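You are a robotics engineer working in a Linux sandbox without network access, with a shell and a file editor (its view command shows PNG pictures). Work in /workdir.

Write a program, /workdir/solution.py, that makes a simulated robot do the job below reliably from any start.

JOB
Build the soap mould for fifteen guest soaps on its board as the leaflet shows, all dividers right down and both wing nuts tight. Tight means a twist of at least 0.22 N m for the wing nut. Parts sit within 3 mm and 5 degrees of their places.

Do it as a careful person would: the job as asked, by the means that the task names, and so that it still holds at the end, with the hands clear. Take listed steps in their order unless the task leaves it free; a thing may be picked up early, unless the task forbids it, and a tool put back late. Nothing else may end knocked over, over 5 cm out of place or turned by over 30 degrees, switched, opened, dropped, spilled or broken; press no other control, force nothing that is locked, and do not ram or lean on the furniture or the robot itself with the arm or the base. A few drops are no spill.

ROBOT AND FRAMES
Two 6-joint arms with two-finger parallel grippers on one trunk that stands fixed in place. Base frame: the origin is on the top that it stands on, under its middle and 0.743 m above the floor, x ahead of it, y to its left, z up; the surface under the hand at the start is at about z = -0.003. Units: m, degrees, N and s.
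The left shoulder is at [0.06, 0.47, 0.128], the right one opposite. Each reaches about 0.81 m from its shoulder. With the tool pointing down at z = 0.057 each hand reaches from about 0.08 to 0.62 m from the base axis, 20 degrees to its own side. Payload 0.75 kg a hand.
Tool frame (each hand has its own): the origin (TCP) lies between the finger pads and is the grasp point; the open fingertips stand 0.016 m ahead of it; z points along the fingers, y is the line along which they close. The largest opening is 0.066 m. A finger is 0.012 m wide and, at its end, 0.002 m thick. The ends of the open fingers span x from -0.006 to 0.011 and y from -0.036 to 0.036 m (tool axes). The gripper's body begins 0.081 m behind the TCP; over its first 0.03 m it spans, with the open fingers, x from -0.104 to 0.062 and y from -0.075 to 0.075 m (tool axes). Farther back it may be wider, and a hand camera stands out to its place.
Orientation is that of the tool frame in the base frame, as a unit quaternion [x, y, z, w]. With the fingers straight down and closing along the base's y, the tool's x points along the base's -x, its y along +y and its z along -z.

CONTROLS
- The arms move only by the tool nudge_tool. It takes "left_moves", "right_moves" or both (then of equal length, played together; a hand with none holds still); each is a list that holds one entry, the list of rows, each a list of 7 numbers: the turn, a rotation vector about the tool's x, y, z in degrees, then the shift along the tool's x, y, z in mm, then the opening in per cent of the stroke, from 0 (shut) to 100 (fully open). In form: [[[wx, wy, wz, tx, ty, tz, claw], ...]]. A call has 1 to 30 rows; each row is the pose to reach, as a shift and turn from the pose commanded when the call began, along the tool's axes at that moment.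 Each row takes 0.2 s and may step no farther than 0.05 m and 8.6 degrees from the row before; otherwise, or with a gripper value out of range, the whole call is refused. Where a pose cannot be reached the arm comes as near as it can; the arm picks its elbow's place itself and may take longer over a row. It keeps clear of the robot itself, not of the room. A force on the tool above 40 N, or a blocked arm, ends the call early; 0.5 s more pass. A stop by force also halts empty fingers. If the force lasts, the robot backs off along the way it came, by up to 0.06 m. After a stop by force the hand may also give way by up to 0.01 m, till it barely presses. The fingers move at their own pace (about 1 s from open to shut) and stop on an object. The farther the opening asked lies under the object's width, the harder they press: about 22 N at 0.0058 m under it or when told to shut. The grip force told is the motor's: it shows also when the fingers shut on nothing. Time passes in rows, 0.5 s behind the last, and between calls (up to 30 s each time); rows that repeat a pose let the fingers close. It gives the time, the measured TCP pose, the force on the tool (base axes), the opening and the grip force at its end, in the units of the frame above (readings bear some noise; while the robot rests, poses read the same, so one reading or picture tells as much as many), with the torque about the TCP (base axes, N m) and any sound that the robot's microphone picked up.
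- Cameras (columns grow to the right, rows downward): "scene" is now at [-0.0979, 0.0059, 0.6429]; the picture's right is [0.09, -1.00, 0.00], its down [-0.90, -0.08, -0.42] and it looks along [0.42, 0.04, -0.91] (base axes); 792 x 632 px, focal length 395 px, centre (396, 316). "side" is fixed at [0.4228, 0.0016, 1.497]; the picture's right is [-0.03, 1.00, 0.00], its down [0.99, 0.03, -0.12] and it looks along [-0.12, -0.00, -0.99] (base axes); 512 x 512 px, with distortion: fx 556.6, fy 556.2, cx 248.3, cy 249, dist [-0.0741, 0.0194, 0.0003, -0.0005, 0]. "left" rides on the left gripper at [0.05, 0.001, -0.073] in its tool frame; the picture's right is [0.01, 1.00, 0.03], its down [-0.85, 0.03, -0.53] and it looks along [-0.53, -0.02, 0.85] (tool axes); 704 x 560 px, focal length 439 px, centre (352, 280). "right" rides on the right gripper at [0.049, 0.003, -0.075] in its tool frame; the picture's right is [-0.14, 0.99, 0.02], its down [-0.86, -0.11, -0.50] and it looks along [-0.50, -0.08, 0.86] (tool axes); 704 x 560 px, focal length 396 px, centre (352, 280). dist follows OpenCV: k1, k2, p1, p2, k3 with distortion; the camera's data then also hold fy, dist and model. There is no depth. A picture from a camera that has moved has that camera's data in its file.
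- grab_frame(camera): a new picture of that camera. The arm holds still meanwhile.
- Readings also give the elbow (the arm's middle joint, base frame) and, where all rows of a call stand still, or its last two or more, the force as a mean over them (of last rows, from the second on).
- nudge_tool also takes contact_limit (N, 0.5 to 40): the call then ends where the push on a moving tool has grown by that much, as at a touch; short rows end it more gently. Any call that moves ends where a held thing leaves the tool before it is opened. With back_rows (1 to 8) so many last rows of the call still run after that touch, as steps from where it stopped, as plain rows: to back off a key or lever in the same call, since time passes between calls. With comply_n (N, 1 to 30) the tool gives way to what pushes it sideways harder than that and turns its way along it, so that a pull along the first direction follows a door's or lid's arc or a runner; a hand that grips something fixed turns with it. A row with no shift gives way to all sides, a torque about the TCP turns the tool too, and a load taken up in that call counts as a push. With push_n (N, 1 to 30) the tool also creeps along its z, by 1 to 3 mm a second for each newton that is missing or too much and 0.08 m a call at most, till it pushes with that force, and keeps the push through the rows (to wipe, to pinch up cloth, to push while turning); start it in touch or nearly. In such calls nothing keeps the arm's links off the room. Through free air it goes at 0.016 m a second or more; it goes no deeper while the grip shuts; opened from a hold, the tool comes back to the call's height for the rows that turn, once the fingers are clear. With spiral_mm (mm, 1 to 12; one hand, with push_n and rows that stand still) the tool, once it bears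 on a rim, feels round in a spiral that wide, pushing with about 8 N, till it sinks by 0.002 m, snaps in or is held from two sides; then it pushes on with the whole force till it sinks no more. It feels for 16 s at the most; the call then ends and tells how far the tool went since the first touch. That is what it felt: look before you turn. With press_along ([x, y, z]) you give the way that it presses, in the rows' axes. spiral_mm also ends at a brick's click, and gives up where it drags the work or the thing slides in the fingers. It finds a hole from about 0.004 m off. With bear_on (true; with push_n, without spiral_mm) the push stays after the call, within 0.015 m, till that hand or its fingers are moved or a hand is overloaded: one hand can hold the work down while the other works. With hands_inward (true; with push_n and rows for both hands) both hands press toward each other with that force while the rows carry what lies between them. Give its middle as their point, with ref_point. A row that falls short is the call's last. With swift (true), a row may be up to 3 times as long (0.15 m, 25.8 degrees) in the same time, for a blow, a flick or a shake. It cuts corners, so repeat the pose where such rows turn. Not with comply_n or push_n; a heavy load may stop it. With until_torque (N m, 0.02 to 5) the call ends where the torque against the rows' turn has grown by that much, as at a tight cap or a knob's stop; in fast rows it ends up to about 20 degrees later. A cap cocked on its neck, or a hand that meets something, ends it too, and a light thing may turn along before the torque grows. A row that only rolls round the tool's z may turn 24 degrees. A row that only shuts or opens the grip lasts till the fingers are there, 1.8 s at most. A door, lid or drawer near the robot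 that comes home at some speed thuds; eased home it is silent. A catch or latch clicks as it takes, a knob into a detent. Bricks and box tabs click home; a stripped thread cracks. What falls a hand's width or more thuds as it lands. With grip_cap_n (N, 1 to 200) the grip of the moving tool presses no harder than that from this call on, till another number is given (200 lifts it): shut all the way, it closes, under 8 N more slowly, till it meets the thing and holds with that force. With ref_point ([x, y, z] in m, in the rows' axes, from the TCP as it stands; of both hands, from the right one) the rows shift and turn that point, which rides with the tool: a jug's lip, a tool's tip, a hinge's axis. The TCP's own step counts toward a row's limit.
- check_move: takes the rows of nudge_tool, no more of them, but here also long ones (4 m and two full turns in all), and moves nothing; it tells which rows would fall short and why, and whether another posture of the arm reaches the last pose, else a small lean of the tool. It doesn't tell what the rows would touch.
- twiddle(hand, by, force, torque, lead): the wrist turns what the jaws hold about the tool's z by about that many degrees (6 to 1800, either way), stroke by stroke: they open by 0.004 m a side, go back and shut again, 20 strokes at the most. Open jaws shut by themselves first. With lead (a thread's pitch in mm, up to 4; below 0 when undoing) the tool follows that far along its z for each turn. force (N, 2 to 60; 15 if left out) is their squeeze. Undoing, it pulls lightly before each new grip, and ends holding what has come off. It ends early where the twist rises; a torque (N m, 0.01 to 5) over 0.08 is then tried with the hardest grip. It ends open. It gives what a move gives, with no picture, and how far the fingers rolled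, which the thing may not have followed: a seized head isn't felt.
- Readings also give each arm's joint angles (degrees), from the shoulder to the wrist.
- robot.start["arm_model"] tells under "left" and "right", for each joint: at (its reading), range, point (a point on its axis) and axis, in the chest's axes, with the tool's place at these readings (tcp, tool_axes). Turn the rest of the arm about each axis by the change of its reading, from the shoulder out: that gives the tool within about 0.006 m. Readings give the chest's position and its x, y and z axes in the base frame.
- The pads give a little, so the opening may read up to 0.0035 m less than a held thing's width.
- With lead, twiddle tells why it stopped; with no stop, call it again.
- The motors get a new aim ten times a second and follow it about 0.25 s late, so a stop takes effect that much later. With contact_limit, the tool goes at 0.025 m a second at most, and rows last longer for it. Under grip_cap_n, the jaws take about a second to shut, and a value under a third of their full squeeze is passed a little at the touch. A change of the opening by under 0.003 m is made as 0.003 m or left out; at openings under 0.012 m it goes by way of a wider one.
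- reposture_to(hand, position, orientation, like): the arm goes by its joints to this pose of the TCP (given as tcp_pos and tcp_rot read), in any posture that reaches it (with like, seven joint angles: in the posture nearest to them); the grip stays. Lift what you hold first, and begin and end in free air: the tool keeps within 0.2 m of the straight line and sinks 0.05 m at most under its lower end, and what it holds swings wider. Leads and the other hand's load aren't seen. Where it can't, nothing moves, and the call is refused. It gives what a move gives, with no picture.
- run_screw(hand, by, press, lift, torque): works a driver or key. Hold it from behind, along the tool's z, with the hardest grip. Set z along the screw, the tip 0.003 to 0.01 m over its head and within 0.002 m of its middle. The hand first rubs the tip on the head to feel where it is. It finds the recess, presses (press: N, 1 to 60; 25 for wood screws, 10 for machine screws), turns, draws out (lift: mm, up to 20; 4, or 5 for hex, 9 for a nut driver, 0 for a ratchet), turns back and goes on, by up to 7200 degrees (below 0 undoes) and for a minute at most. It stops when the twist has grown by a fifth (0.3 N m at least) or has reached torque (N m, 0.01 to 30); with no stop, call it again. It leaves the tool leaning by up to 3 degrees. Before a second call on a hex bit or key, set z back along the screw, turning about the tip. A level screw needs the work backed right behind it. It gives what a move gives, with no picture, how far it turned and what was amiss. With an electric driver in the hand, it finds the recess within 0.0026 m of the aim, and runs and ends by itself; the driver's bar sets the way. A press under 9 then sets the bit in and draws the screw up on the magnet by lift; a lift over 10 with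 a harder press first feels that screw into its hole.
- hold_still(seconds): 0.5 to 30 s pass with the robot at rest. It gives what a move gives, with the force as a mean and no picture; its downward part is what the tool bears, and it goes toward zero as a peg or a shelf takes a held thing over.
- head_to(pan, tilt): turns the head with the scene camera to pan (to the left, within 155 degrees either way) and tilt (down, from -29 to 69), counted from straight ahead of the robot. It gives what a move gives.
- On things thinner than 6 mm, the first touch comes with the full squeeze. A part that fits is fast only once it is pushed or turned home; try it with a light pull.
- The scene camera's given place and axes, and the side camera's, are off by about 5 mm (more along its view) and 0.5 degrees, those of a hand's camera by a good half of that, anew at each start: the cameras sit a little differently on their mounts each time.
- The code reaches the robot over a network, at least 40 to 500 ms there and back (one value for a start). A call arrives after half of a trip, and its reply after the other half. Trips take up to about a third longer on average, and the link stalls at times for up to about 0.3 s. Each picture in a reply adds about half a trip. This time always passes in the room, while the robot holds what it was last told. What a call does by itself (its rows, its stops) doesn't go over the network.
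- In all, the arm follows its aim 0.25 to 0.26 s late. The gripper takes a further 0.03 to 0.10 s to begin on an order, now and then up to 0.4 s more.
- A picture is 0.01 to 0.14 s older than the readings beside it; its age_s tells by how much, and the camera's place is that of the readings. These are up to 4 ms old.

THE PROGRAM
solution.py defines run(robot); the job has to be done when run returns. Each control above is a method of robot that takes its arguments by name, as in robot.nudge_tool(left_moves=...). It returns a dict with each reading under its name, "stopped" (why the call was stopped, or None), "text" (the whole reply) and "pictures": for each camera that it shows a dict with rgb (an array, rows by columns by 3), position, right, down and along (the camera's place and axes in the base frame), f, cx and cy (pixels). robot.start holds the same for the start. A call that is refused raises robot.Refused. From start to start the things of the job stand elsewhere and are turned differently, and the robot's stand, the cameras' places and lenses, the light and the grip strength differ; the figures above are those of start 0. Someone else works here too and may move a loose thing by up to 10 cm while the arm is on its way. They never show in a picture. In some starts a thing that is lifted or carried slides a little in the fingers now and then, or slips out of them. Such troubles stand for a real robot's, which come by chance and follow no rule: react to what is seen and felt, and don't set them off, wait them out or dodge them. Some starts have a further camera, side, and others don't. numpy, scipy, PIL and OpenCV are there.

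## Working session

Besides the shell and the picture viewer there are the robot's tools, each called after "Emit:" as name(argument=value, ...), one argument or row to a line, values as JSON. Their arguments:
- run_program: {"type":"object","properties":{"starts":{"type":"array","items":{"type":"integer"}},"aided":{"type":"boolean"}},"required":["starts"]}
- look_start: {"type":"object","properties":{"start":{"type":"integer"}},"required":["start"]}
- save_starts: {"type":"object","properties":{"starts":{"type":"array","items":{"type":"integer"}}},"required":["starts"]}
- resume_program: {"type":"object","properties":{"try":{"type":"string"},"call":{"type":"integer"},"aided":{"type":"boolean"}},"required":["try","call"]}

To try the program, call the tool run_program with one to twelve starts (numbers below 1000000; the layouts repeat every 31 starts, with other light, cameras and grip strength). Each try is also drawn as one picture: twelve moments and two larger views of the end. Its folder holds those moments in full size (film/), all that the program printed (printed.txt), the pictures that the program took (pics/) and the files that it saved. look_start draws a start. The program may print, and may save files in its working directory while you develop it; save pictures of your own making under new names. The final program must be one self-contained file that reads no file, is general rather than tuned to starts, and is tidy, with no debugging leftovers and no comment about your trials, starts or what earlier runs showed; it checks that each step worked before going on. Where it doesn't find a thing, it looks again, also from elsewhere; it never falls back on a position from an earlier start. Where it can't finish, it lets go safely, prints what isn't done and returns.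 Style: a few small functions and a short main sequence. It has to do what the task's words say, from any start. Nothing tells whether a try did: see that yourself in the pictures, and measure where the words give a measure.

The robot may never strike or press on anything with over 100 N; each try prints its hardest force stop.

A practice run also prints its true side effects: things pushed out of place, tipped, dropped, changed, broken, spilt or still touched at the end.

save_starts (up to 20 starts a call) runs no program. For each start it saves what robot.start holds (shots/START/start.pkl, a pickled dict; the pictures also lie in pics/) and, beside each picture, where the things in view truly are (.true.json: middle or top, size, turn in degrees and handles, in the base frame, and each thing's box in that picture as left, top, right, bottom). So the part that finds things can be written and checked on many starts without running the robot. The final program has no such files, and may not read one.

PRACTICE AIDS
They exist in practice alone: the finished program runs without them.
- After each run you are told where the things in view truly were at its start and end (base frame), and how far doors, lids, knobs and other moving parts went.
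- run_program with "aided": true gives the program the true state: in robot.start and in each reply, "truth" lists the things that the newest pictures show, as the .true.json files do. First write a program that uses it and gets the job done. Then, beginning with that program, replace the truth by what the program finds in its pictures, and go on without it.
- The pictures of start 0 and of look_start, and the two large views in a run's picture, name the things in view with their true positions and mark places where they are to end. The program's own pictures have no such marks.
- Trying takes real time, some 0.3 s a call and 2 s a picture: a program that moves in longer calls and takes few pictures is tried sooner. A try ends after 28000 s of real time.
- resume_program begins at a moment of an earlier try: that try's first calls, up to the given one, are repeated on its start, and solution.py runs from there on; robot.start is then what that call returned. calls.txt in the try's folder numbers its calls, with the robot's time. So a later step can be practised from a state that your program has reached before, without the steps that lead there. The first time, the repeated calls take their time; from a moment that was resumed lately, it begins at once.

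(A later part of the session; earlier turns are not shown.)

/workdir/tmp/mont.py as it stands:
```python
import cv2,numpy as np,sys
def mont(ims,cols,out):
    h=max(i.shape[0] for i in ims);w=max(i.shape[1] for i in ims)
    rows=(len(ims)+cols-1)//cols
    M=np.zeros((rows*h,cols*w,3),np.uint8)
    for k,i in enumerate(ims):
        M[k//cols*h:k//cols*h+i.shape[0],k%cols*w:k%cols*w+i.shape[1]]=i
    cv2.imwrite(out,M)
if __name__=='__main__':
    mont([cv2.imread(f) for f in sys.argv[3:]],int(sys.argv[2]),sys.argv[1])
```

View /workdir/tmp/m.png

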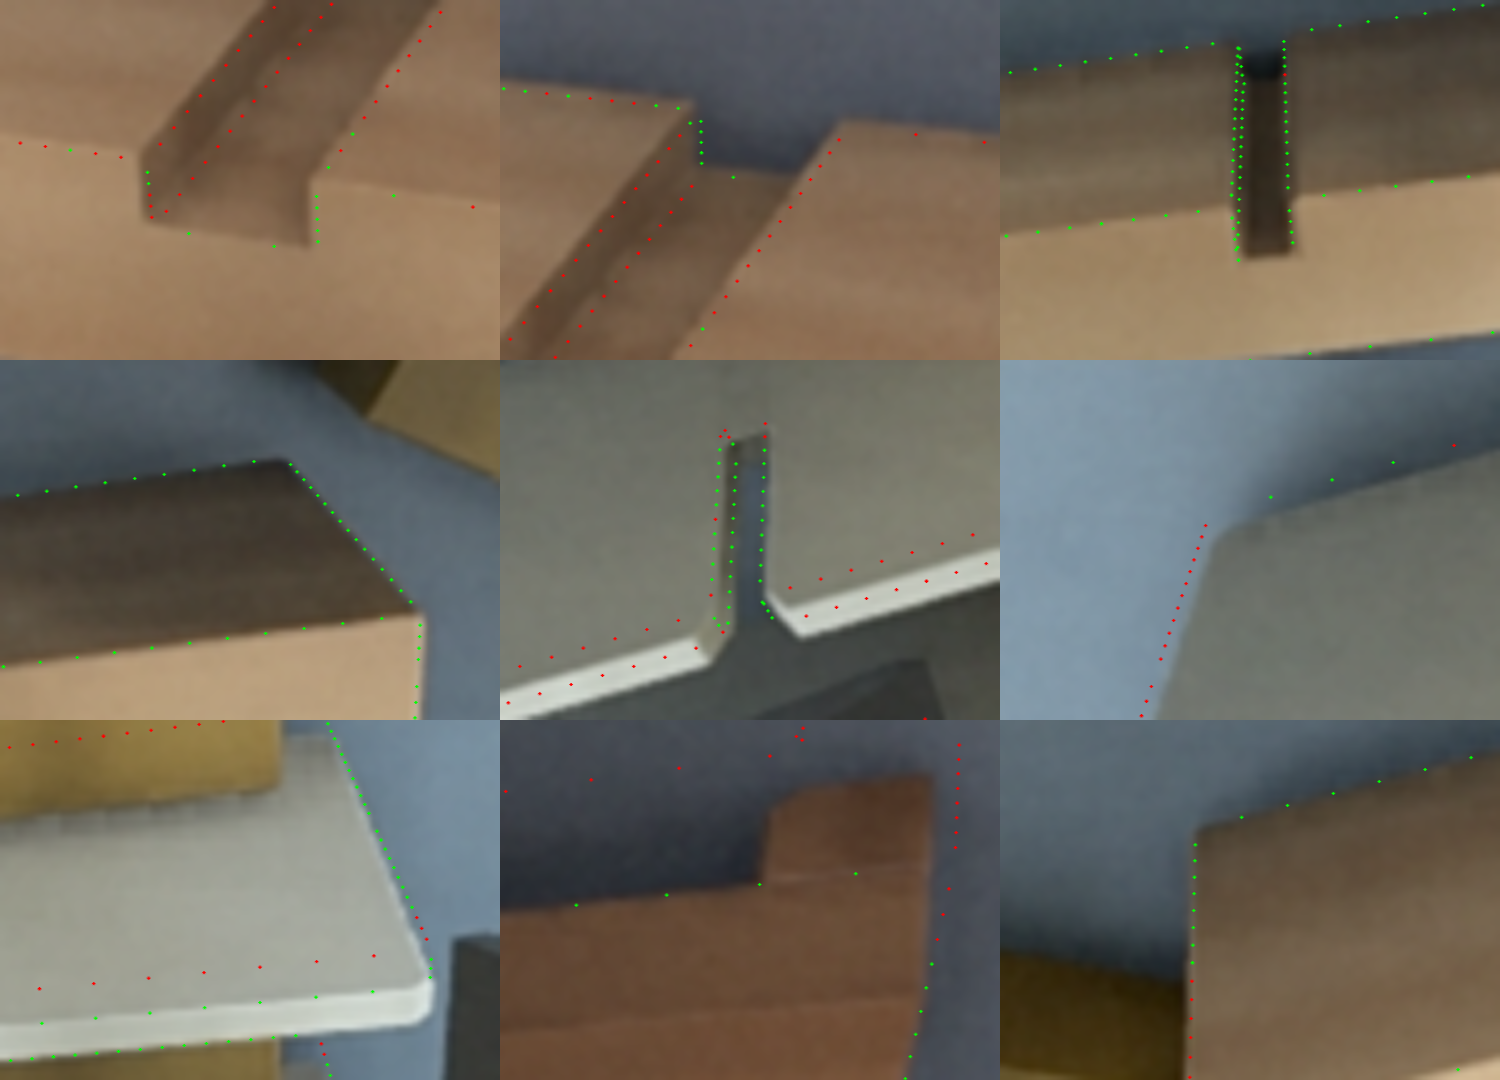

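```bash
cd /workdir && ls -la . src dev tmp runs | head -150 && wc -l src/*.py dev/*.py
```

```text
.:
total 44
drwxr-xr-x  9 agent agent 4096 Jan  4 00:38 .
drwxr-xr-x 22 root  root  4096 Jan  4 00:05 ..
drwxr-xr-x  2 agent agent 4096 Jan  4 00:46 dev
drwxr-xr-x  2 agent agent 4096 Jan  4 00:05 pics
drwxr-xr-x  8 agent agent 4096 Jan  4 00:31 runs
drwxr-xr-x 33 agent agent 4096 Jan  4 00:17 shots
-rw-r--r--  1 agent agent 7012 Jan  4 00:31 solution.py
drwxr-xr-x  2 agent agent 4096 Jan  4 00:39 src
drwxr-xr-x  3 agent agent 4096 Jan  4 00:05 start0
drwxr-xr-x  2 agent agent 4096 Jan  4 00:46 tmp

dev:
total 84
drwxr-xr-x 2 agent agent 4096 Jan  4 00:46 .
drwxr-xr-x 9 agent agent 4096 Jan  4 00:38 ..
-rw-r--r-- 1 agent agent  740 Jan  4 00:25 an1.py
-rw-r--r-- 1 agent agent  831 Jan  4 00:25 an2.py
-rw-r--r-- 1 agent agent 2391 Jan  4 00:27 an3.py
-rw-r--r-- 1 agent agent 2134 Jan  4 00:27 an4.py
-rw-r--r-- 1 agent agent 1916 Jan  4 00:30 an5.py
-rw-r--r-- 1 agent agent  343 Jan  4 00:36 an6.py
-rw-r--r-- 1 agent agent  868 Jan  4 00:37 an7.py
-rw-r--r-- 1 agent agent 3516 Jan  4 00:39 eng.py
-rw-r--r-- 1 agent agent  354 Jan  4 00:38 g1.py
-rw-r--r-- 1 agent agent 1112 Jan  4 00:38 g2.py
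-rw-r--r-- 1 agent agent 1180 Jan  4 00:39 g3.py
-rw-r--r-- 1 agent agent 1645 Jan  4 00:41 g4.py
-rw-r--r-- 1 agent agent 1745 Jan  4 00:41 g5.py
-rw-r--r-- 1 agent agent 4211 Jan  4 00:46 g6.py
-rw-r--r-- 1 agent agent 1611 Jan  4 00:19 lib0.py
-rw-r--r-- 1 agent agent 4651 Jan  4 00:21 lib1.py
-rw-r--r-- 1 agent agent 3478 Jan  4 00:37 vis1.py

runs:
total 32
drwxr-xr-x 8 agent agent 4096 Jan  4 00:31 .
drwxr-xr-x 9 agent agent 4096 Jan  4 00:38 ..
drwxr-xr-x 3 agent agent 4096 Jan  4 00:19 003_start9
drwxr-xr-x 4 agent agent 4096 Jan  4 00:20 004_start9
drwxr-xr-x 4 agent agent 4096 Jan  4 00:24 005_start0
drwxr-xr-x 4 agent agent 4096 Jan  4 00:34 006_start1
drwxr-xr-x 4 agent agent 4096 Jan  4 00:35 006_start25
drwxr-xr-x 4 agent agent 4096 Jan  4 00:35 006_start3

src:
total 36
drwxr-xr-x 2 agent agent 4096 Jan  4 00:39 .
drwxr-xr-x 9 agent agent 4096 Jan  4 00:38 ..
-rw-r--r-- 1 agent agent 1896 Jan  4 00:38 a_geo.py
-rw-r--r-- 1 agent agent 4143 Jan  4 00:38 b_shape.py
-rw-r--r-- 1 agent agent 1327 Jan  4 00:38 c_parts.py
-rw-r--r-- 1 agent agent 7285 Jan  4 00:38 d_fit.py
-rw-r--r-- 1 agent agent 1734 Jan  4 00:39 e_kin.py

tmp:
total 10164
drwxr-xr-x 2 agent agent    4096 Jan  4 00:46 .
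drwxr-xr-x 9 agent agent    4096 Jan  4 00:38 ..
-rw-r--r-- 1 agent agent    6140 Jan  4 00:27 C.pkl
-rw-r--r-- 1 agent agent    4770 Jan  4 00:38 C2.pkl
-rw-r--r-- 1 agent agent   20864 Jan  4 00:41 C3.pkl
-rw-r--r-- 1 agent agent    9242 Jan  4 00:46 C4.pkl
-rw-r--r-- 1 agent agent     977 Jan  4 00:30 boards.pkl
-rw-r--r-- 1 agent agent  889037 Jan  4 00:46 m.png
-rw-r--r-- 1 agent agent 3419370 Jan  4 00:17 m0.png
-rw-r--r-- 1 agent agent 2986644 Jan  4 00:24 m1.png
-rw-r--r-- 1 agent agent 3027335 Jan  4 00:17 m2.png
-rw-r--r-- 1 agent agent     422 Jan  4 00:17 mont.py
-rw-r--r-- 1 agent agent     799 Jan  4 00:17 tab.py
   75 src/a_geo.py
   99 src/b_shape.py
   19 src/c_parts.py
  138 src/d_fit.py
   34 src/e_kin.py
   17 dev/an1.py
   17 dev/an2.py
   44 dev/an3.py
   32 dev/an4.py
   29 dev/an5.py
    6 dev/an6.py
   16 dev/an7.py
   55 dev/eng.py
    9 dev/g1.py
   13 dev/g2.py
   16 dev/g3.py
   27 dev/g4.py
   21 dev/g5.py
   49 dev/g6.py
   31 dev/lib0.py
   96 dev/lib1.py
   65 dev/vis1.py
  908 total
```

```bash
cd /workdir && cat src/a_geo.py src/b_shape.py src/c_parts.py
```

```text
"""Builds the soap mould: long walls, end walls, dividers, clamp bars, wing nuts.

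Every thing has a model made of convex solids. The models' edges are fitted to the pictures, which
places the things and the hands' cameras far better than the arms' readings do.
"""
from itertools import product

import cv2
import numpy as np
from numpy.linalg import inv, norm
from scipy.optimize import least_squares
from scipy.spatial import ConvexHull
from scipy.spatial.transform import Rotation

MM = 1e-3
DEG = np.pi / 180


class Trouble(Exception):
    """A step did not come out as it should."""


# ---------------------------------------------------------------- poses (4 x 4 matrices)

def rotation(vector):
    return cv2.Rodrigues(np.asarray(vector, float))[0]


def rotvec(R):
    return Rotation.from_matrix(R[..., :3, :3]).as_rotvec()


def pose(position=(0, 0, 0), R=np.eye(3)):
    T = np.eye(4)
    T[:3, :3], T[:3, 3] = R[:3, :3], position
    return T


def shift(x=0, y=0, z=0):
    """A shift by millimetres."""
    return pose(np.array([x, y, z]) * MM)


def turn(x=0, y=0, z=0):
    """A turn by a rotation vector in degrees."""
    return pose(R=rotation(np.array([x, y, z]) * DEG))


def motion(step):
    return pose(step[:3], rotation(step[3:]))


def apply(T, points):
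    return points @ T[:3, :3].T + T[:3, 3]


def gap(A, B):
    """Shift and turn that lead from pose A to pose B, in the outer axes."""
    return np.r_[B[:3, 3] - A[:3, 3], rotvec(B[:3, :3] @ A[:3, :3].T)]


def blend(A, B, share):
    step = gap(A, B) * share
    return pose(A[:3, 3] + step[:3], rotation(step[3:]) @ A[:3, :3])


def spread(x, y, z, rx, ry, rz):
    """How far a pose may be off, from millimetres and degrees."""
    return np.array([x * MM, y * MM, z * MM, rx * DEG, ry * DEG, rz * DEG])


def unit(vectors):
    return vectors / np.maximum(norm(vectors, axis=-1, keepdims=True), 1e-12)


# ---------------------------------------------------------------- models of the things

# Colours against the table's: log brightness, red over blue, green over both.
TABLE, WOOD, PLANK, DARK_WOOD = (0, 0, 0), (.15, .85, .07), (0, .95, .06), (-.25, 1.05, .08)
MAT, PLATE, HOLE = (.4, .32, -.12), (.4, .35, 0), (-1, .85, .07)
STEEL, ROBOT = (np.nan, np.nan, np.nan), (-9, 0, 0)


def box(x0, x1, y0, y1, z0, z1):
    return np.array(list(product((x0, x1), (y0, y1), (z0, z1))), float)


def rod(x, y, radius, z0, z1, sides=10):
    angles = np.arange(sides) * 2 * np.pi / sides
    return np.array([(x + radius * np.cos(a), y + radius * np.sin(a), z) for a in angles for z in (z0, z1)])


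def slab(outline, half):
    return np.array([(x, y, z) for x, z in outline for y in (-half, half)], float)


def lands(half, middles, width):
    """The stretches that are left between slots."""
    ends = [-half] + [m + s * width / 2 for m in middles for s in (-1, 1)] + [half]
    return list(zip(ends[::2], ends[1::2]))


def hull(corners):
    """The face planes and the edges of a convex solid."""
    planes = ConvexHull(corners).equations
    planes = planes[np.unique(planes.round(5) + 0., axis=0, return_index=True)[1]]
    touch = (abs(corners @ planes[:, :3].T + planes[:, 3]) < 1e-7).astype(int)
    return planes, corners[np.argwhere(np.triu(touch @ touch.T >= 2, 1))]


class Shape:
    """Convex solids, given as (colour, corners in mm), with sample points on their edges."""

    def __init__(self, solids):
        self.colours = np.array([colour for colour, _ in solids], float)
        self.corners = [corners * MM for _, corners in solids]
        self.low, self.high = np.vstack(self.corners).min(0), np.vstack(self.corners).max(0)
        self.size, self.middle = self.high - self.low, (self.high + self.low) / 2
        self.planes, edges = zip(*map(hull, self.corners))
        points, ways = [], []
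        for a, b in np.vstack(edges):
            count = int(2.5 * np.sqrt(max(0, norm(b - a) / MM - .8)))
            points += [a + (b - a) * k / (count + 1) for k in range(1, count + 1)]
            ways += [unit(b - a)] * count
        self.points, self.ways = np.array(points), np.array(ways)

    def distance(self, points):
        """How far each point lies outside, or a little less."""
        return np.min([(points @ p[:, :3].T + p[:, 3]).max(1) for p in self.planes], 0)


class Body:
    def __init__(self, shape, T):
        self.shape, self.T = shape, T

    @property
    def middle(self):
        return apply(self.T, self.shape.middle)

    def distance(self, points):
        return self.shape.distance(apply(inv(self.T), points))


def entry(planes, eye, rays):
    """Where rays from one eye enter a convex solid; infinite if they miss. Also the face."""
    slope = rays @ planes[:, :3].T
    slope[slope == 0] = 1e-12
    reach = -(planes[:, :3] @ eye + planes[:, 3]) / slope
    near = np.where(slope < 0, reach, -np.inf)
    depth = near.max(1)
    hit = (depth > 0) & (depth < np.where(slope > 0, reach, np.inf).min(1))
    return np.where(hit, depth, np.inf), near.argmax(1)


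def trace(view, bodies, pixels):
    """What the model shows at these pixels: depth, colour and the surface's normal."""
    rays = view.rays(pixels)
    depth, colour = np.full(len(rays), 9.), np.zeros((len(rays), 3))
    normal = np.tile([0., 0, 1], (len(rays), 1))
    for body in bodies:
        eye, R = apply(inv(body.T), view.T[:3, 3]), body.T[:3, :3]
        for corners, planes, paint in zip(body.shape.corners, body.shape.planes, body.shape.colours):
            spots, far = view.project(apply(body.T, corners))
            if far.max() < 0:
                continue
            low, high = (spots.min(0), spots.max(0)) if far.min() > MM else (-np.inf, np.inf)
            some = np.flatnonzero(((pixels >= low) & (pixels <= high)).all(1))
            reach, face = entry(planes, eye, rays[some] @ R)
            first = reach < depth[some]
            some = some[first]
            depth[some], colour[some], normal[some] = reach[first], paint, planes[face[first], :3] @ R.T
    return depth, colour, normal


STUD_X, STUD_TOP = 126, 78
BOARD = Shape([(PLANK, box(-155, 155, -88, 88, -15, -.02)), (MAT, box(-106, 106, -57, 57, -.02, 0))]
              + [(STEEL, rod(x, y, 3, 0, 20)) for x in (-70, 70) for y in (-66, 66)]
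              + [(STEEL, rod(x, 0, 3, 0, STUD_TOP)) for x in (-STUD_X, STUD_X)]
              + [(STEEL, box(s * 155, s * 177, -12, 12, -15, -13)) for s in (-1, 1)])
LONG_WALL = Shape([(WOOD, box(-142, 142, -9, 4, 0, 45))]
                  + [(WOOD, box(a, b, 4, 9, 0, 45)) for a, b in lands(142, (-112, 112), 13)]
                  + [(HOLE, rod(x, 0, 3.5, 45, 45.02, 14)) for x in (-70, 70)])
END_WALL = Shape([(WOOD, box(-61.5, 61.5, -6, 2, 0, 45))]
                 + [(WOOD, box(a, b, 2, 6, 0, 45)) for a, b in lands(61.5, (-19.5, 19.5), 4)])
CROSSINGS = (-64.5, -21.5, 21.5, 64.5)
LONG_DIVIDER = Shape([(PLATE, box(-109.5, 109.5, -1.5, 1.5, 0, 26))]
                     + [(PLATE, box(a, b, -1.5, 1.5, 26, 52)) for a, b in lands(109.5, CROSSINGS, 4)])
SHORT_DIVIDER = Shape([(PLATE, box(-56.5, 56.5, -1.5, 1.5, 26, 52))]
                      + [(PLATE, box(a, b, -1.5, 1.5, 0, 26)) for a, b in lands(56.5, (-19.5, 19.5), 4)])
BAR = Shape([(DARK_WOOD, box(-86, 86, -12, 12, 7, 21)), (HOLE, rod(0, 0, 3.8, 21, 21.02, 14))]
            + [(DARK_WOOD, box(s * 76, s * 86, -12, 12, 0, 7)) for s in (-1, 1)])
```

```bash
cd /workdir && cat src/d_fit.py src/e_kin.py dev/eng.py dev/lib1.py
```

```text
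# ---------------------------------------------------------------- fitting models to pictures

def sample(image, pixels):
    """The picture's values at an array of pixel positions."""
    flat = pixels.reshape(-1, 2).astype(np.float32)
    padded = np.resize(flat, (len(flat) // 1000 + 1, 1000, 2))
    values = cv2.remap(image, padded, None, cv2.INTER_LINEAR, borderMode=cv2.BORDER_REPLICATE)
    return values.reshape(-1, *image.shape[2:])[:len(flat)].reshape(pixels.shape[:-1] + image.shape[2:])


def tones(rgb):
    """Log brightness, red over blue, green over both."""
    return np.log(rgb + 8.) @ np.float32([[1 / 3, 1, -.5], [1 / 3, 0, 1], [1 / 3, -1, -.5]])


def camera_pose(picture):
    axes = np.c_[picture['right'], picture['down'], picture['along']]
    return pose(picture['position'], Rotation.from_matrix(axes).as_matrix())


class View:
    """A picture with the pose of its camera."""

    def __init__(self, picture, T):
        self.T, self.f = T, picture['f']
        self.centre = np.array([picture['cx'], picture['cy']]) - .5
        self.rgb = cv2.GaussianBlur(np.asarray(picture['rgb'], np.float32), (0, 0), .7)

    def project(self, points):
        local = (points - self.T[:3, 3]) @ self.T[:3, :3]
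        return local[..., :2] / np.maximum(local[..., 2:], MM) * self.f + self.centre, local[..., 2]

    def rays(self, pixels):
        return np.c_[(pixels - self.centre) / self.f, np.ones(len(pixels))] @ self.T[:3, :3].T

    def shows(self, pixels):
        return ((pixels > 3) & (pixels < 2 * self.centre - 3)).all(-1)


class Edges:
    """The points of the bodies' edges that a view should show, with the contrast to expect."""

    def __init__(self, view, bodies, others):
        owner = np.concatenate([np.full(len(b.shape.points), k) for k, b in enumerate(bodies)])
        points = np.vstack([apply(b.T, b.shape.points) for b in bodies])
        ways = np.vstack([b.shape.ways @ b.T[:3, :3].T for b in bodies])
        pixels, far = view.project(points)
        along = view.project(points + ways * 1e-5)[0] - pixels
        seen = view.shows(pixels) & (far > .02) & (norm(along, axis=1) * far / view.f > .25e-5)
        owner, points, pixels, far, along = (a[seen] for a in (owner, points, pixels, far, unit(along)))
        across = along @ [[0, 1], [-1, 0]]
        probes = pixels + np.array([-2.2, -.03, .03, 2.2])[:, None, None] * across
        depth, colour, normal = (a.reshape(4, len(points), *a.shape[1:])
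                                 for a in trace(view, [*bodies, *others], probes.reshape(-1, 2)))
        colour[..., 0] -= .45 * (1 - np.clip(normal[..., 2], 0, 1))
        alike = (abs(np.diff(np.nan_to_num(colour[..., 1], nan=5), axis=0)) < .01) \
            & ((normal[1:] * normal[:-1]).sum(2) > .75) & ~(abs(np.diff(colour[..., 0], axis=0)) > .3)
        keep = (abs(depth[1:3].min(0) - far) < .6 * MM) & ~(colour[..., 0] < -5).any(0) \
            & (~alike[1] | (abs(depth[1] - depth[2]) > 5 * MM))
        self.view = view
        self.owner, self.points, self.pixels, self.far = owner[keep], points[keep], pixels[keep], far[keep]
        self.across, self.along, self.contrast = across[keep], along[keep], (colour[2] - colour[1])[keep]
        self.plain = (abs(np.nan_to_num(self.contrast, nan=1)) > [.35, .25, .1]).any(1)
        self.worth = np.where(alike[0] & alike[2], 1, .2)[keep] * np.where(self.plain, 1, .3)

    def search(self, reach):
        """Finds the picture's edges of fitting contrast within reach pixels of each point."""
        steps = np.arange(-reach - 1.5, reach + 1.6, .5)
        line = self.pixels[:, None] + steps[:, None] * self.across[:, None]
        rgb = sum(sample(self.view.rgb, line + k * self.along[:, None]) for k in (-1.2, 0, 1.2)) / 3
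        slope = norm(rgb[:, 2:] - rgb[:, :-2], axis=2)
        change = tones(rgb[:, 4:]) - tones(rgb[:, :-4])
        want = np.nan_to_num(self.contrast)[:, None]
        coloured = abs(want[..., 1]) > .4
        right = np.where(coloured, change[..., 1] * np.sign(want[..., 1]) > .15 * abs(change[..., 0]),
                         (abs(want[..., 0]) < .4) | (change[..., 0] * want[..., 0] > 0))
        before, here, after = slope[:, :-2], slope[:, 1:-1], slope[:, 2:]
        size = norm(change * [1, .7, 1], axis=2) ** 2
        self.strength = size / (size + .1 ** 2) * (right & (here > before) & (here >= after))
        self.offset = steps[2:-2] + .25 * np.clip((before - after) / np.minimum(before - 2 * here + after, -1e-6), -1, 1)

    def match(self, moved, width):
        """The edge nearest to each moved point, and how far it is believed."""
        belief = self.strength / (1 + ((self.offset - moved[:, None]) / width) ** 2) ** 2
        rows, best = np.arange(len(belief)), belief.argmax(1)
        return self.offset[rows, best], belief[rows, best]

    def slopes(self, bodies, groups):
        """How many pixels each point moves across its edge when a group moves by its spread."""
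        view = self.view
        lean = -((self.pixels - view.centre) * self.across).sum(1) / view.f
        push = np.c_[self.across, lean] @ view.T[:3, :3].T * (view.f / self.far)[:, None]
        columns = []
        for group in groups:
            sign = np.array([b in group.members for b in bodies], float)[self.owner] - (view in group.members)
            R, lever = group.T[:3, :3], self.points - group.T[:3, 3]
            columns.append(np.c_[push @ R, np.cross(lever, push) @ R] * sign[:, None] * group.spread)
        return np.hstack(columns)


class Group:
    """Bodies and views that a fit may move as one, about the frame T."""

    def __init__(self, members, T, spread):
        self.members, self.T, self.spread = members, T, spread

    def move(self, step):
        change = self.T @ motion(step * self.spread) @ inv(self.T)
        for member in (self, *self.members):
            member.T = change @ member.T


def fit(views, bodies, groups, others=(), reaches=(8, 3)):
    """Moves the groups until the bodies' edges lie on the pictures' edges; others only hide things.

    Gives for each body the share of its plain edge points that found an edge, and their number.
    """
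    total = np.zeros(6 * len(groups))
    for reach in reaches:
        sets = [Edges(view, bodies, others) for view in views]
        slopes = [edges.slopes(bodies, groups) for edges in sets]
        J, worth = np.vstack(slopes), np.concatenate([edges.worth for edges in sets])
        for edges in sets:
            edges.search(reach)
        step = np.zeros_like(total)
        for width in np.geomspace(reach, max(.7, reach / 8), 10):
            found, belief = np.hstack([edges.match(s @ step, width) for edges, s in zip(sets, slopes)])
            weighted = J.T * (belief * worth / max(.7, width / 2) ** 2)
            step = np.linalg.solve(weighted @ J + np.eye(len(step)), weighted @ found - total)
        total += step
        for group, part in zip(groups, step.reshape(-1, 6)):
            group.move(part)
    belief = np.concatenate([edges.match(s @ step, 1.5)[1] for edges, s in zip(sets, slopes)])
    owner = np.concatenate([edges.owner for edges in sets])
    count = np.bincount(owner, worth, len(bodies))
    return np.bincount(owner, worth * (belief > .2), len(bodies)) / np.maximum(count, 1), count


# ---------------------------------------------------------------- the arms

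UPPER_ARM, FOREARM, HAND_LENGTH, ELBOW_SET = np.hypot(.3, .06), .3, .1998, np.arctan(.2)
LOWEST, HIGHEST = np.array([-160, -95, 28, -120, -95, -171]) * DEG, np.array([160, 66, 172, 120, 123, 171]) * DEG


def about(axis, angles):
    return Rotation.from_rotvec(np.asarray(angles)[..., None] * np.eye(3)[axis]).as_matrix()


def forward(shoulder, joints):
    """The tool's pose at these joint angles."""
    swing, lift, elbow, twist, bend, roll = np.moveaxis(joints, -1, 0)
    plane = about(2, swing)
    forearm = plane @ about(1, lift + elbow)
    T = np.zeros(swing.shape + (4, 4)) + np.eye(4)
    T[..., :3, :3] = forearm @ about(2, twist) @ about(1, bend) @ about(2, roll)
    T[..., :3, 3] = (shoulder + UPPER_ARM * (plane @ about(1, lift + ELBOW_SET))[..., 2]
                     + FOREARM * forearm[..., 2] + HAND_LENGTH * T[..., :3, 2])
    return T


def inverse(shoulder, T):
    """The joint angles for a pose; out of reach, the elbow comes out straight."""
    x, y, z = np.moveaxis(T[..., :3, 3] - HAND_LENGTH * T[..., :3, 2] - shoulder, -1, 0)
    fold = np.arccos(np.clip((x * x + y * y + z * z - UPPER_ARM ** 2 - FOREARM ** 2) / (2 * UPPER_ARM * FOREARM), -1, 1))
    swing, elbow = np.arctan2(y, x), fold + ELBOW_SET
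    lift = (np.arctan2(np.hypot(x, y), z) - ELBOW_SET
            - np.arctan2(FOREARM * np.sin(fold), UPPER_ARM + FOREARM * np.cos(fold)))
    W = np.swapaxes(about(2, swing) @ about(1, lift + elbow), -1, -2) @ T[..., :3, :3]
    return np.stack([swing, lift, elbow, np.arctan2(W[..., 1, 2], W[..., 0, 2]),
                     np.arccos(np.clip(W[..., 2, 2], -1, 1)), np.arctan2(W[..., 2, 1], -W[..., 2, 0])], -1)


import sys,glob,pickle,json,time,os
sys.path.insert(0,'/workdir/tmp')
from mont import mont
for f in sorted(glob.glob('/workdir/src/*.py')): exec(compile(open(f).read(),f,'exec'))
np.set_printoptions(precision=2,suppress=True,linewidth=200)
def load(run):
    log=pickle.load(open(run+'/log.pkl','rb'))
    files=[f for f in sorted(glob.glob(run+'/pics/*.png'),key=lambda f:int(f.split('/')[-1].split('_')[0])) if '/000_' not in f]
    V=[];last=log[0]['r'];i=0
    for n,e in enumerate(log[1:]):
        if 'clock' in e['r']: last=e['r']
        for c,p in e['r']['pictures'].items():
            v=dict(p);v['cam']=c;v['file']=files[i];i+=1;assert c in v['file']
            v['last']=last;v['n']=n+1
            v['rgb']=cv2.imread(v['file'])[...,::-1];v['truth']=e['r'].get('truth');V.append(v)
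    return log,V
def draw(view,bodies,others=(),crop=None,s=2,gam=1):
    e=Edges(view,bodies,others);e.search(3);_,b=e.match(np.zeros(len(e.points)),1.5)
    x0,y0,x1,y1=crop or (0,0,*view.rgb.shape[1::-1])
    im=cv2.resize((255*(view.rgb[y0:y1,x0:x1,::-1]/255)**gam).astype(np.uint8),None,fx=s,fy=s,interpolation=cv2.INTER_CUBIC)
    for p,k in zip(e.pixels,b):
        cv2.circle(im,tuple(np.round((((p-[x0,y0]+.5)*s-.5)*8)).astype(int).tolist()),8 if s>1.5 else 5,(0,255,0) if k>.2 else (0,0,255),-1,cv2.LINE_AA,3)
    return im
def sh(g): return np.r_[g[:3]/MM,g[3:]/DEG].round(2)
from scipy.spatial import cKDTree
def refine(make,par,items,reaches=(6,4,3,2,2),sig=1.,hide=None):
    """items: list of (view, [poses of the body], groups maker, others)"""
    names=list(par);p=np.array([par[k] for k in names],float);p0=p.copy()
    for reach in reaches:
        S=make(**dict(zip(names,p)));dS=[(make(**dict(zip(names,p+1e-4*e))).points-S.points)/1e-4 for e in np.eye(len(p))]
        tree=cKDTree(S.points);rows=[]
        groups=[]
        for it in items: groups+=[g for g in it[3] if g not in groups]
        sets=[];Js=[]
        for view,mine,rest,_,others in items:
            for b in mine: b.shape=S
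            e=Edges(view,mine+rest,others);e.search(reach)
            Jp=np.zeros((len(e.points),len(p)))
            for k,b in enumerate(mine):
                m=e.owner==k;idx=tree.query(apply(inv(b.T),e.points[m]))[1]
                for j,d in enumerate(dS): Jp[m,j]=((view.project(e.points[m]+1e-3*d[idx]@b.T[:3,:3].T)[0]-e.pixels[m])*e.across[m]).sum(1)/1e-3*sig
            sets.append(e);Js.append(np.c_[Jp,e.slopes(mine+rest,groups)])
        J=np.vstack(Js);worth=np.concatenate([e.worth for e in sets]);step=np.zeros(J.shape[1])
        tot=np.r_[(p-p0)/sig,np.concatenate([getattr(g,'tot',np.zeros(6)) for g in groups])]
        for width in np.geomspace(reach,.7,10):
            found,belief=np.hstack([e.match(s@step,width) for e,s in zip(sets,Js)])
            W=J.T*(belief*worth/max(.5,width/2)**2);H=W@J+np.eye(len(step));step=np.linalg.solve(H,W@found-tot)
        p+=step[:len(p)]*sig
        for g,s in zip(groups,step[len(p):].reshape(-1,6)): g.move(s);g.tot=getattr(g,'tot',0)+s
    sd=np.sqrt(np.diag(inv(H)))*sig
    print(' '.join('%s=%.2f(%.2f)'%t for t in zip(names,p,sd)),'res',np.median(abs(found-J@step)[belief>.2]).round(2),'share',(belief>.2).mean().round(2))
    return dict(zip(names,p))
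def tcp(r,s): return pose(r[s+'_tcp_pos'],Rotation.from_quat(r[s+'_tcp_rot']).as_matrix())
SH={'left':np.array([.06,.47,.128]),'right':np.array([.06,-.47,.128])}
def jr(r,s): return np.radians(r[s+'_joint angles'])[[0,1,3,4,5,6]]*([1]*6 if s=='right' else [-1,1,1,-1,1,-1])
import numpy as np, cv2, json, pickle, time
from scipy.spatial.transform import Rotation as Rot
np.set_printoptions(precision=4, suppress=True, linewidth=200)
DOWN = np.diag([-1., 1., -1.])
def Rz(d): return Rot.from_euler('z', d, degrees=True).as_matrix()
def Ry(d): return Rot.from_euler('y', d, degrees=True).as_matrix()
def Rx(d): return Rot.from_euler('x', d, degrees=True).as_matrix()
def pose(p=(0, 0, 0), R=np.eye(3)):
    T = np.eye(4); T[:3, :3] = R; T[:3, 3] = p; return T
inv = np.linalg.inv
def rotvec(R): return Rot.from_matrix(R).as_rotvec()
def rotm(w): return Rot.from_rotvec(w).as_matrix()
J6 = [0, 1, 3, 4, 5, 6]
class Kin:
    def __init__(s, start, side):
        m = start['arm_model'][side]
        c = np.array(start['chest position'])
        s.q0 = np.radians(m['at'])[J6]
        s.lim = np.radians(m['range'])[J6]
        s.pt = np.array(m['point'])[J6] + c
        ax = np.array(m['axis'])[J6]
        s.ax = ax / np.linalg.norm(ax, axis=1)[:, None]
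        s.T0 = pose(np.array(m['tcp']) + c, Rot.from_matrix(np.array(m['tool_axes']).T).as_matrix())
    def fk(s, q, jac=False):
        T = np.eye(4); A = []; P = []
        for a, p, d in zip(s.ax, s.pt, q - s.q0):
            A.append(T[:3, :3] @ a); P.append(T[:3, :3] @ p + T[:3, 3])
            R = rotm(a * d); T = T @ pose(p - R @ p, R)
        T = T @ s.T0
        if not jac: return T
        A = np.array(A)
        return T, np.vstack([np.cross(A, T[:3, 3] - np.array(P)).T, A.T])
    def ik(s, T, q):
        q = q.copy()
        for _ in range(60):
            F, J = s.fk(q, True)
            e = np.r_[T[:3, 3] - F[:3, 3], rotvec(T[:3, :3] @ F[:3, :3].T)]
            if np.abs(e).max() < 1e-6: break
            d = np.linalg.solve(J.T @ J + 1e-6 * np.eye(6), J.T @ e)
            q += d * min(1, 0.3 / np.abs(d).max())
        return q
class Log:
    def __init__(s, robot):
        s.r = robot; s.start = robot.start; s.Refused = robot.Refused; s.log = []; s.last = robot.start
        s.add('start', {}, robot.start)
    def add(s, name, kw, r):
        d = dict(r); d['pictures'] = {k: {a: b for a, b in v.items() if a != 'rgb'} for k, v in r['pictures'].items()}
        s.log.append(dict(name=name, kw=kw, r=d))
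    def __getattr__(s, name):
        def f(**kw):
            r = getattr(s.r, name)(**kw); s.add(name, kw, r)
            if 'left_tcp_pos' in r: s.last = r
            return r
        return f
    def note(s, **kw): s.log[-1].update(kw)
    def save(s): pickle.dump(s.log, open('log.pkl', 'wb'))
class Arm:
    def __init__(s, robot, side):
        s.r, s.side = robot, side
        s.kin = Kin(robot.start, side)
        s.claw = 100
        s.cmd = s.T
    @property
    def T(s): return pose(s.r.last[s.side + '_tcp_pos'], Rot.from_quat(s.r.last[s.side + '_tcp_rot']).as_matrix())
    @property
    def q(s): return np.radians(s.r.last[s.side + '_joint angles'])[J6]
    def anchor(s, T):
        s.r.reposture_to(hand=s.side, position=T[:3, 3].tolist(), orientation=Rot.from_matrix(T[:3, :3]).as_quat().tolist(), like=s.r.last[s.side + '_joint angles'])
        s.cmd = T; s.r.note(side=s.side, cmd=T)
    def path(s, Ts, **kw):
        rows = []
        for T in Ts:
            D = inv(s.cmd) @ T
            rows.append([*np.degrees(rotvec(D[:3, :3])).tolist(), *(D[:3, 3] * 1000).tolist(), s.claw])
        r = s.r.nudge_tool(**{s.side + '_moves': [rows]}, **kw)
        s.cmd = Ts[-1]; s.r.note(side=s.side, cmd=s.cmd)
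        if r['stopped']: print('STOP', r['stopped'])
        return r
    def goto(s, T, claw=None, step=0.04, hold=0, **kw):
        if claw is not None: s.claw = claw
        d = T[:3, 3] - s.cmd[:3, 3]; w = rotvec(s.cmd[:3, :3].T @ T[:3, :3])
        n = int(max(1, np.ceil(np.linalg.norm(d) / step), np.ceil(np.degrees(np.linalg.norm(w)) / 8)))
        return s.path([pose(s.cmd[:3, 3] + d * k / n, s.cmd[:3, :3] @ rotm(w * k / n)) for k in range(1, n + 1)] + [T] * hold, **kw)
    def pic(s): return s.r.grab_frame(camera=s.side)['pictures'][s.side]
    def say(s, tag=''):
        l = s.r.last
        print(tag, 't', l['clock'], s.T[:3, 3], np.degrees(rotvec(s.T[:3, :3] @ DOWN.T)).round(2), 'F', l[s.side + '_force'], 'M', l[s.side + '_moment'], 'op', l[s.side + '_opening'], l[s.side + '_grip_force'], l['stopped'])
def view(pt, yaw, pitch, dist):
    """tool pose that puts pt at dist from the camera, 12 degrees above the picture's middle"""
    R = Rz(yaw) @ Ry(-pitch) @ DOWN
    c = np.array([0.05, 0, -0.074]) + dist * np.array([-np.sin(0.33), 0, np.cos(0.33)])
    return pose(np.array(pt) - R @ c, R)
def run(robot):
    robot = Log(robot)
    try: main(robot)
    finally: robot.save()
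```

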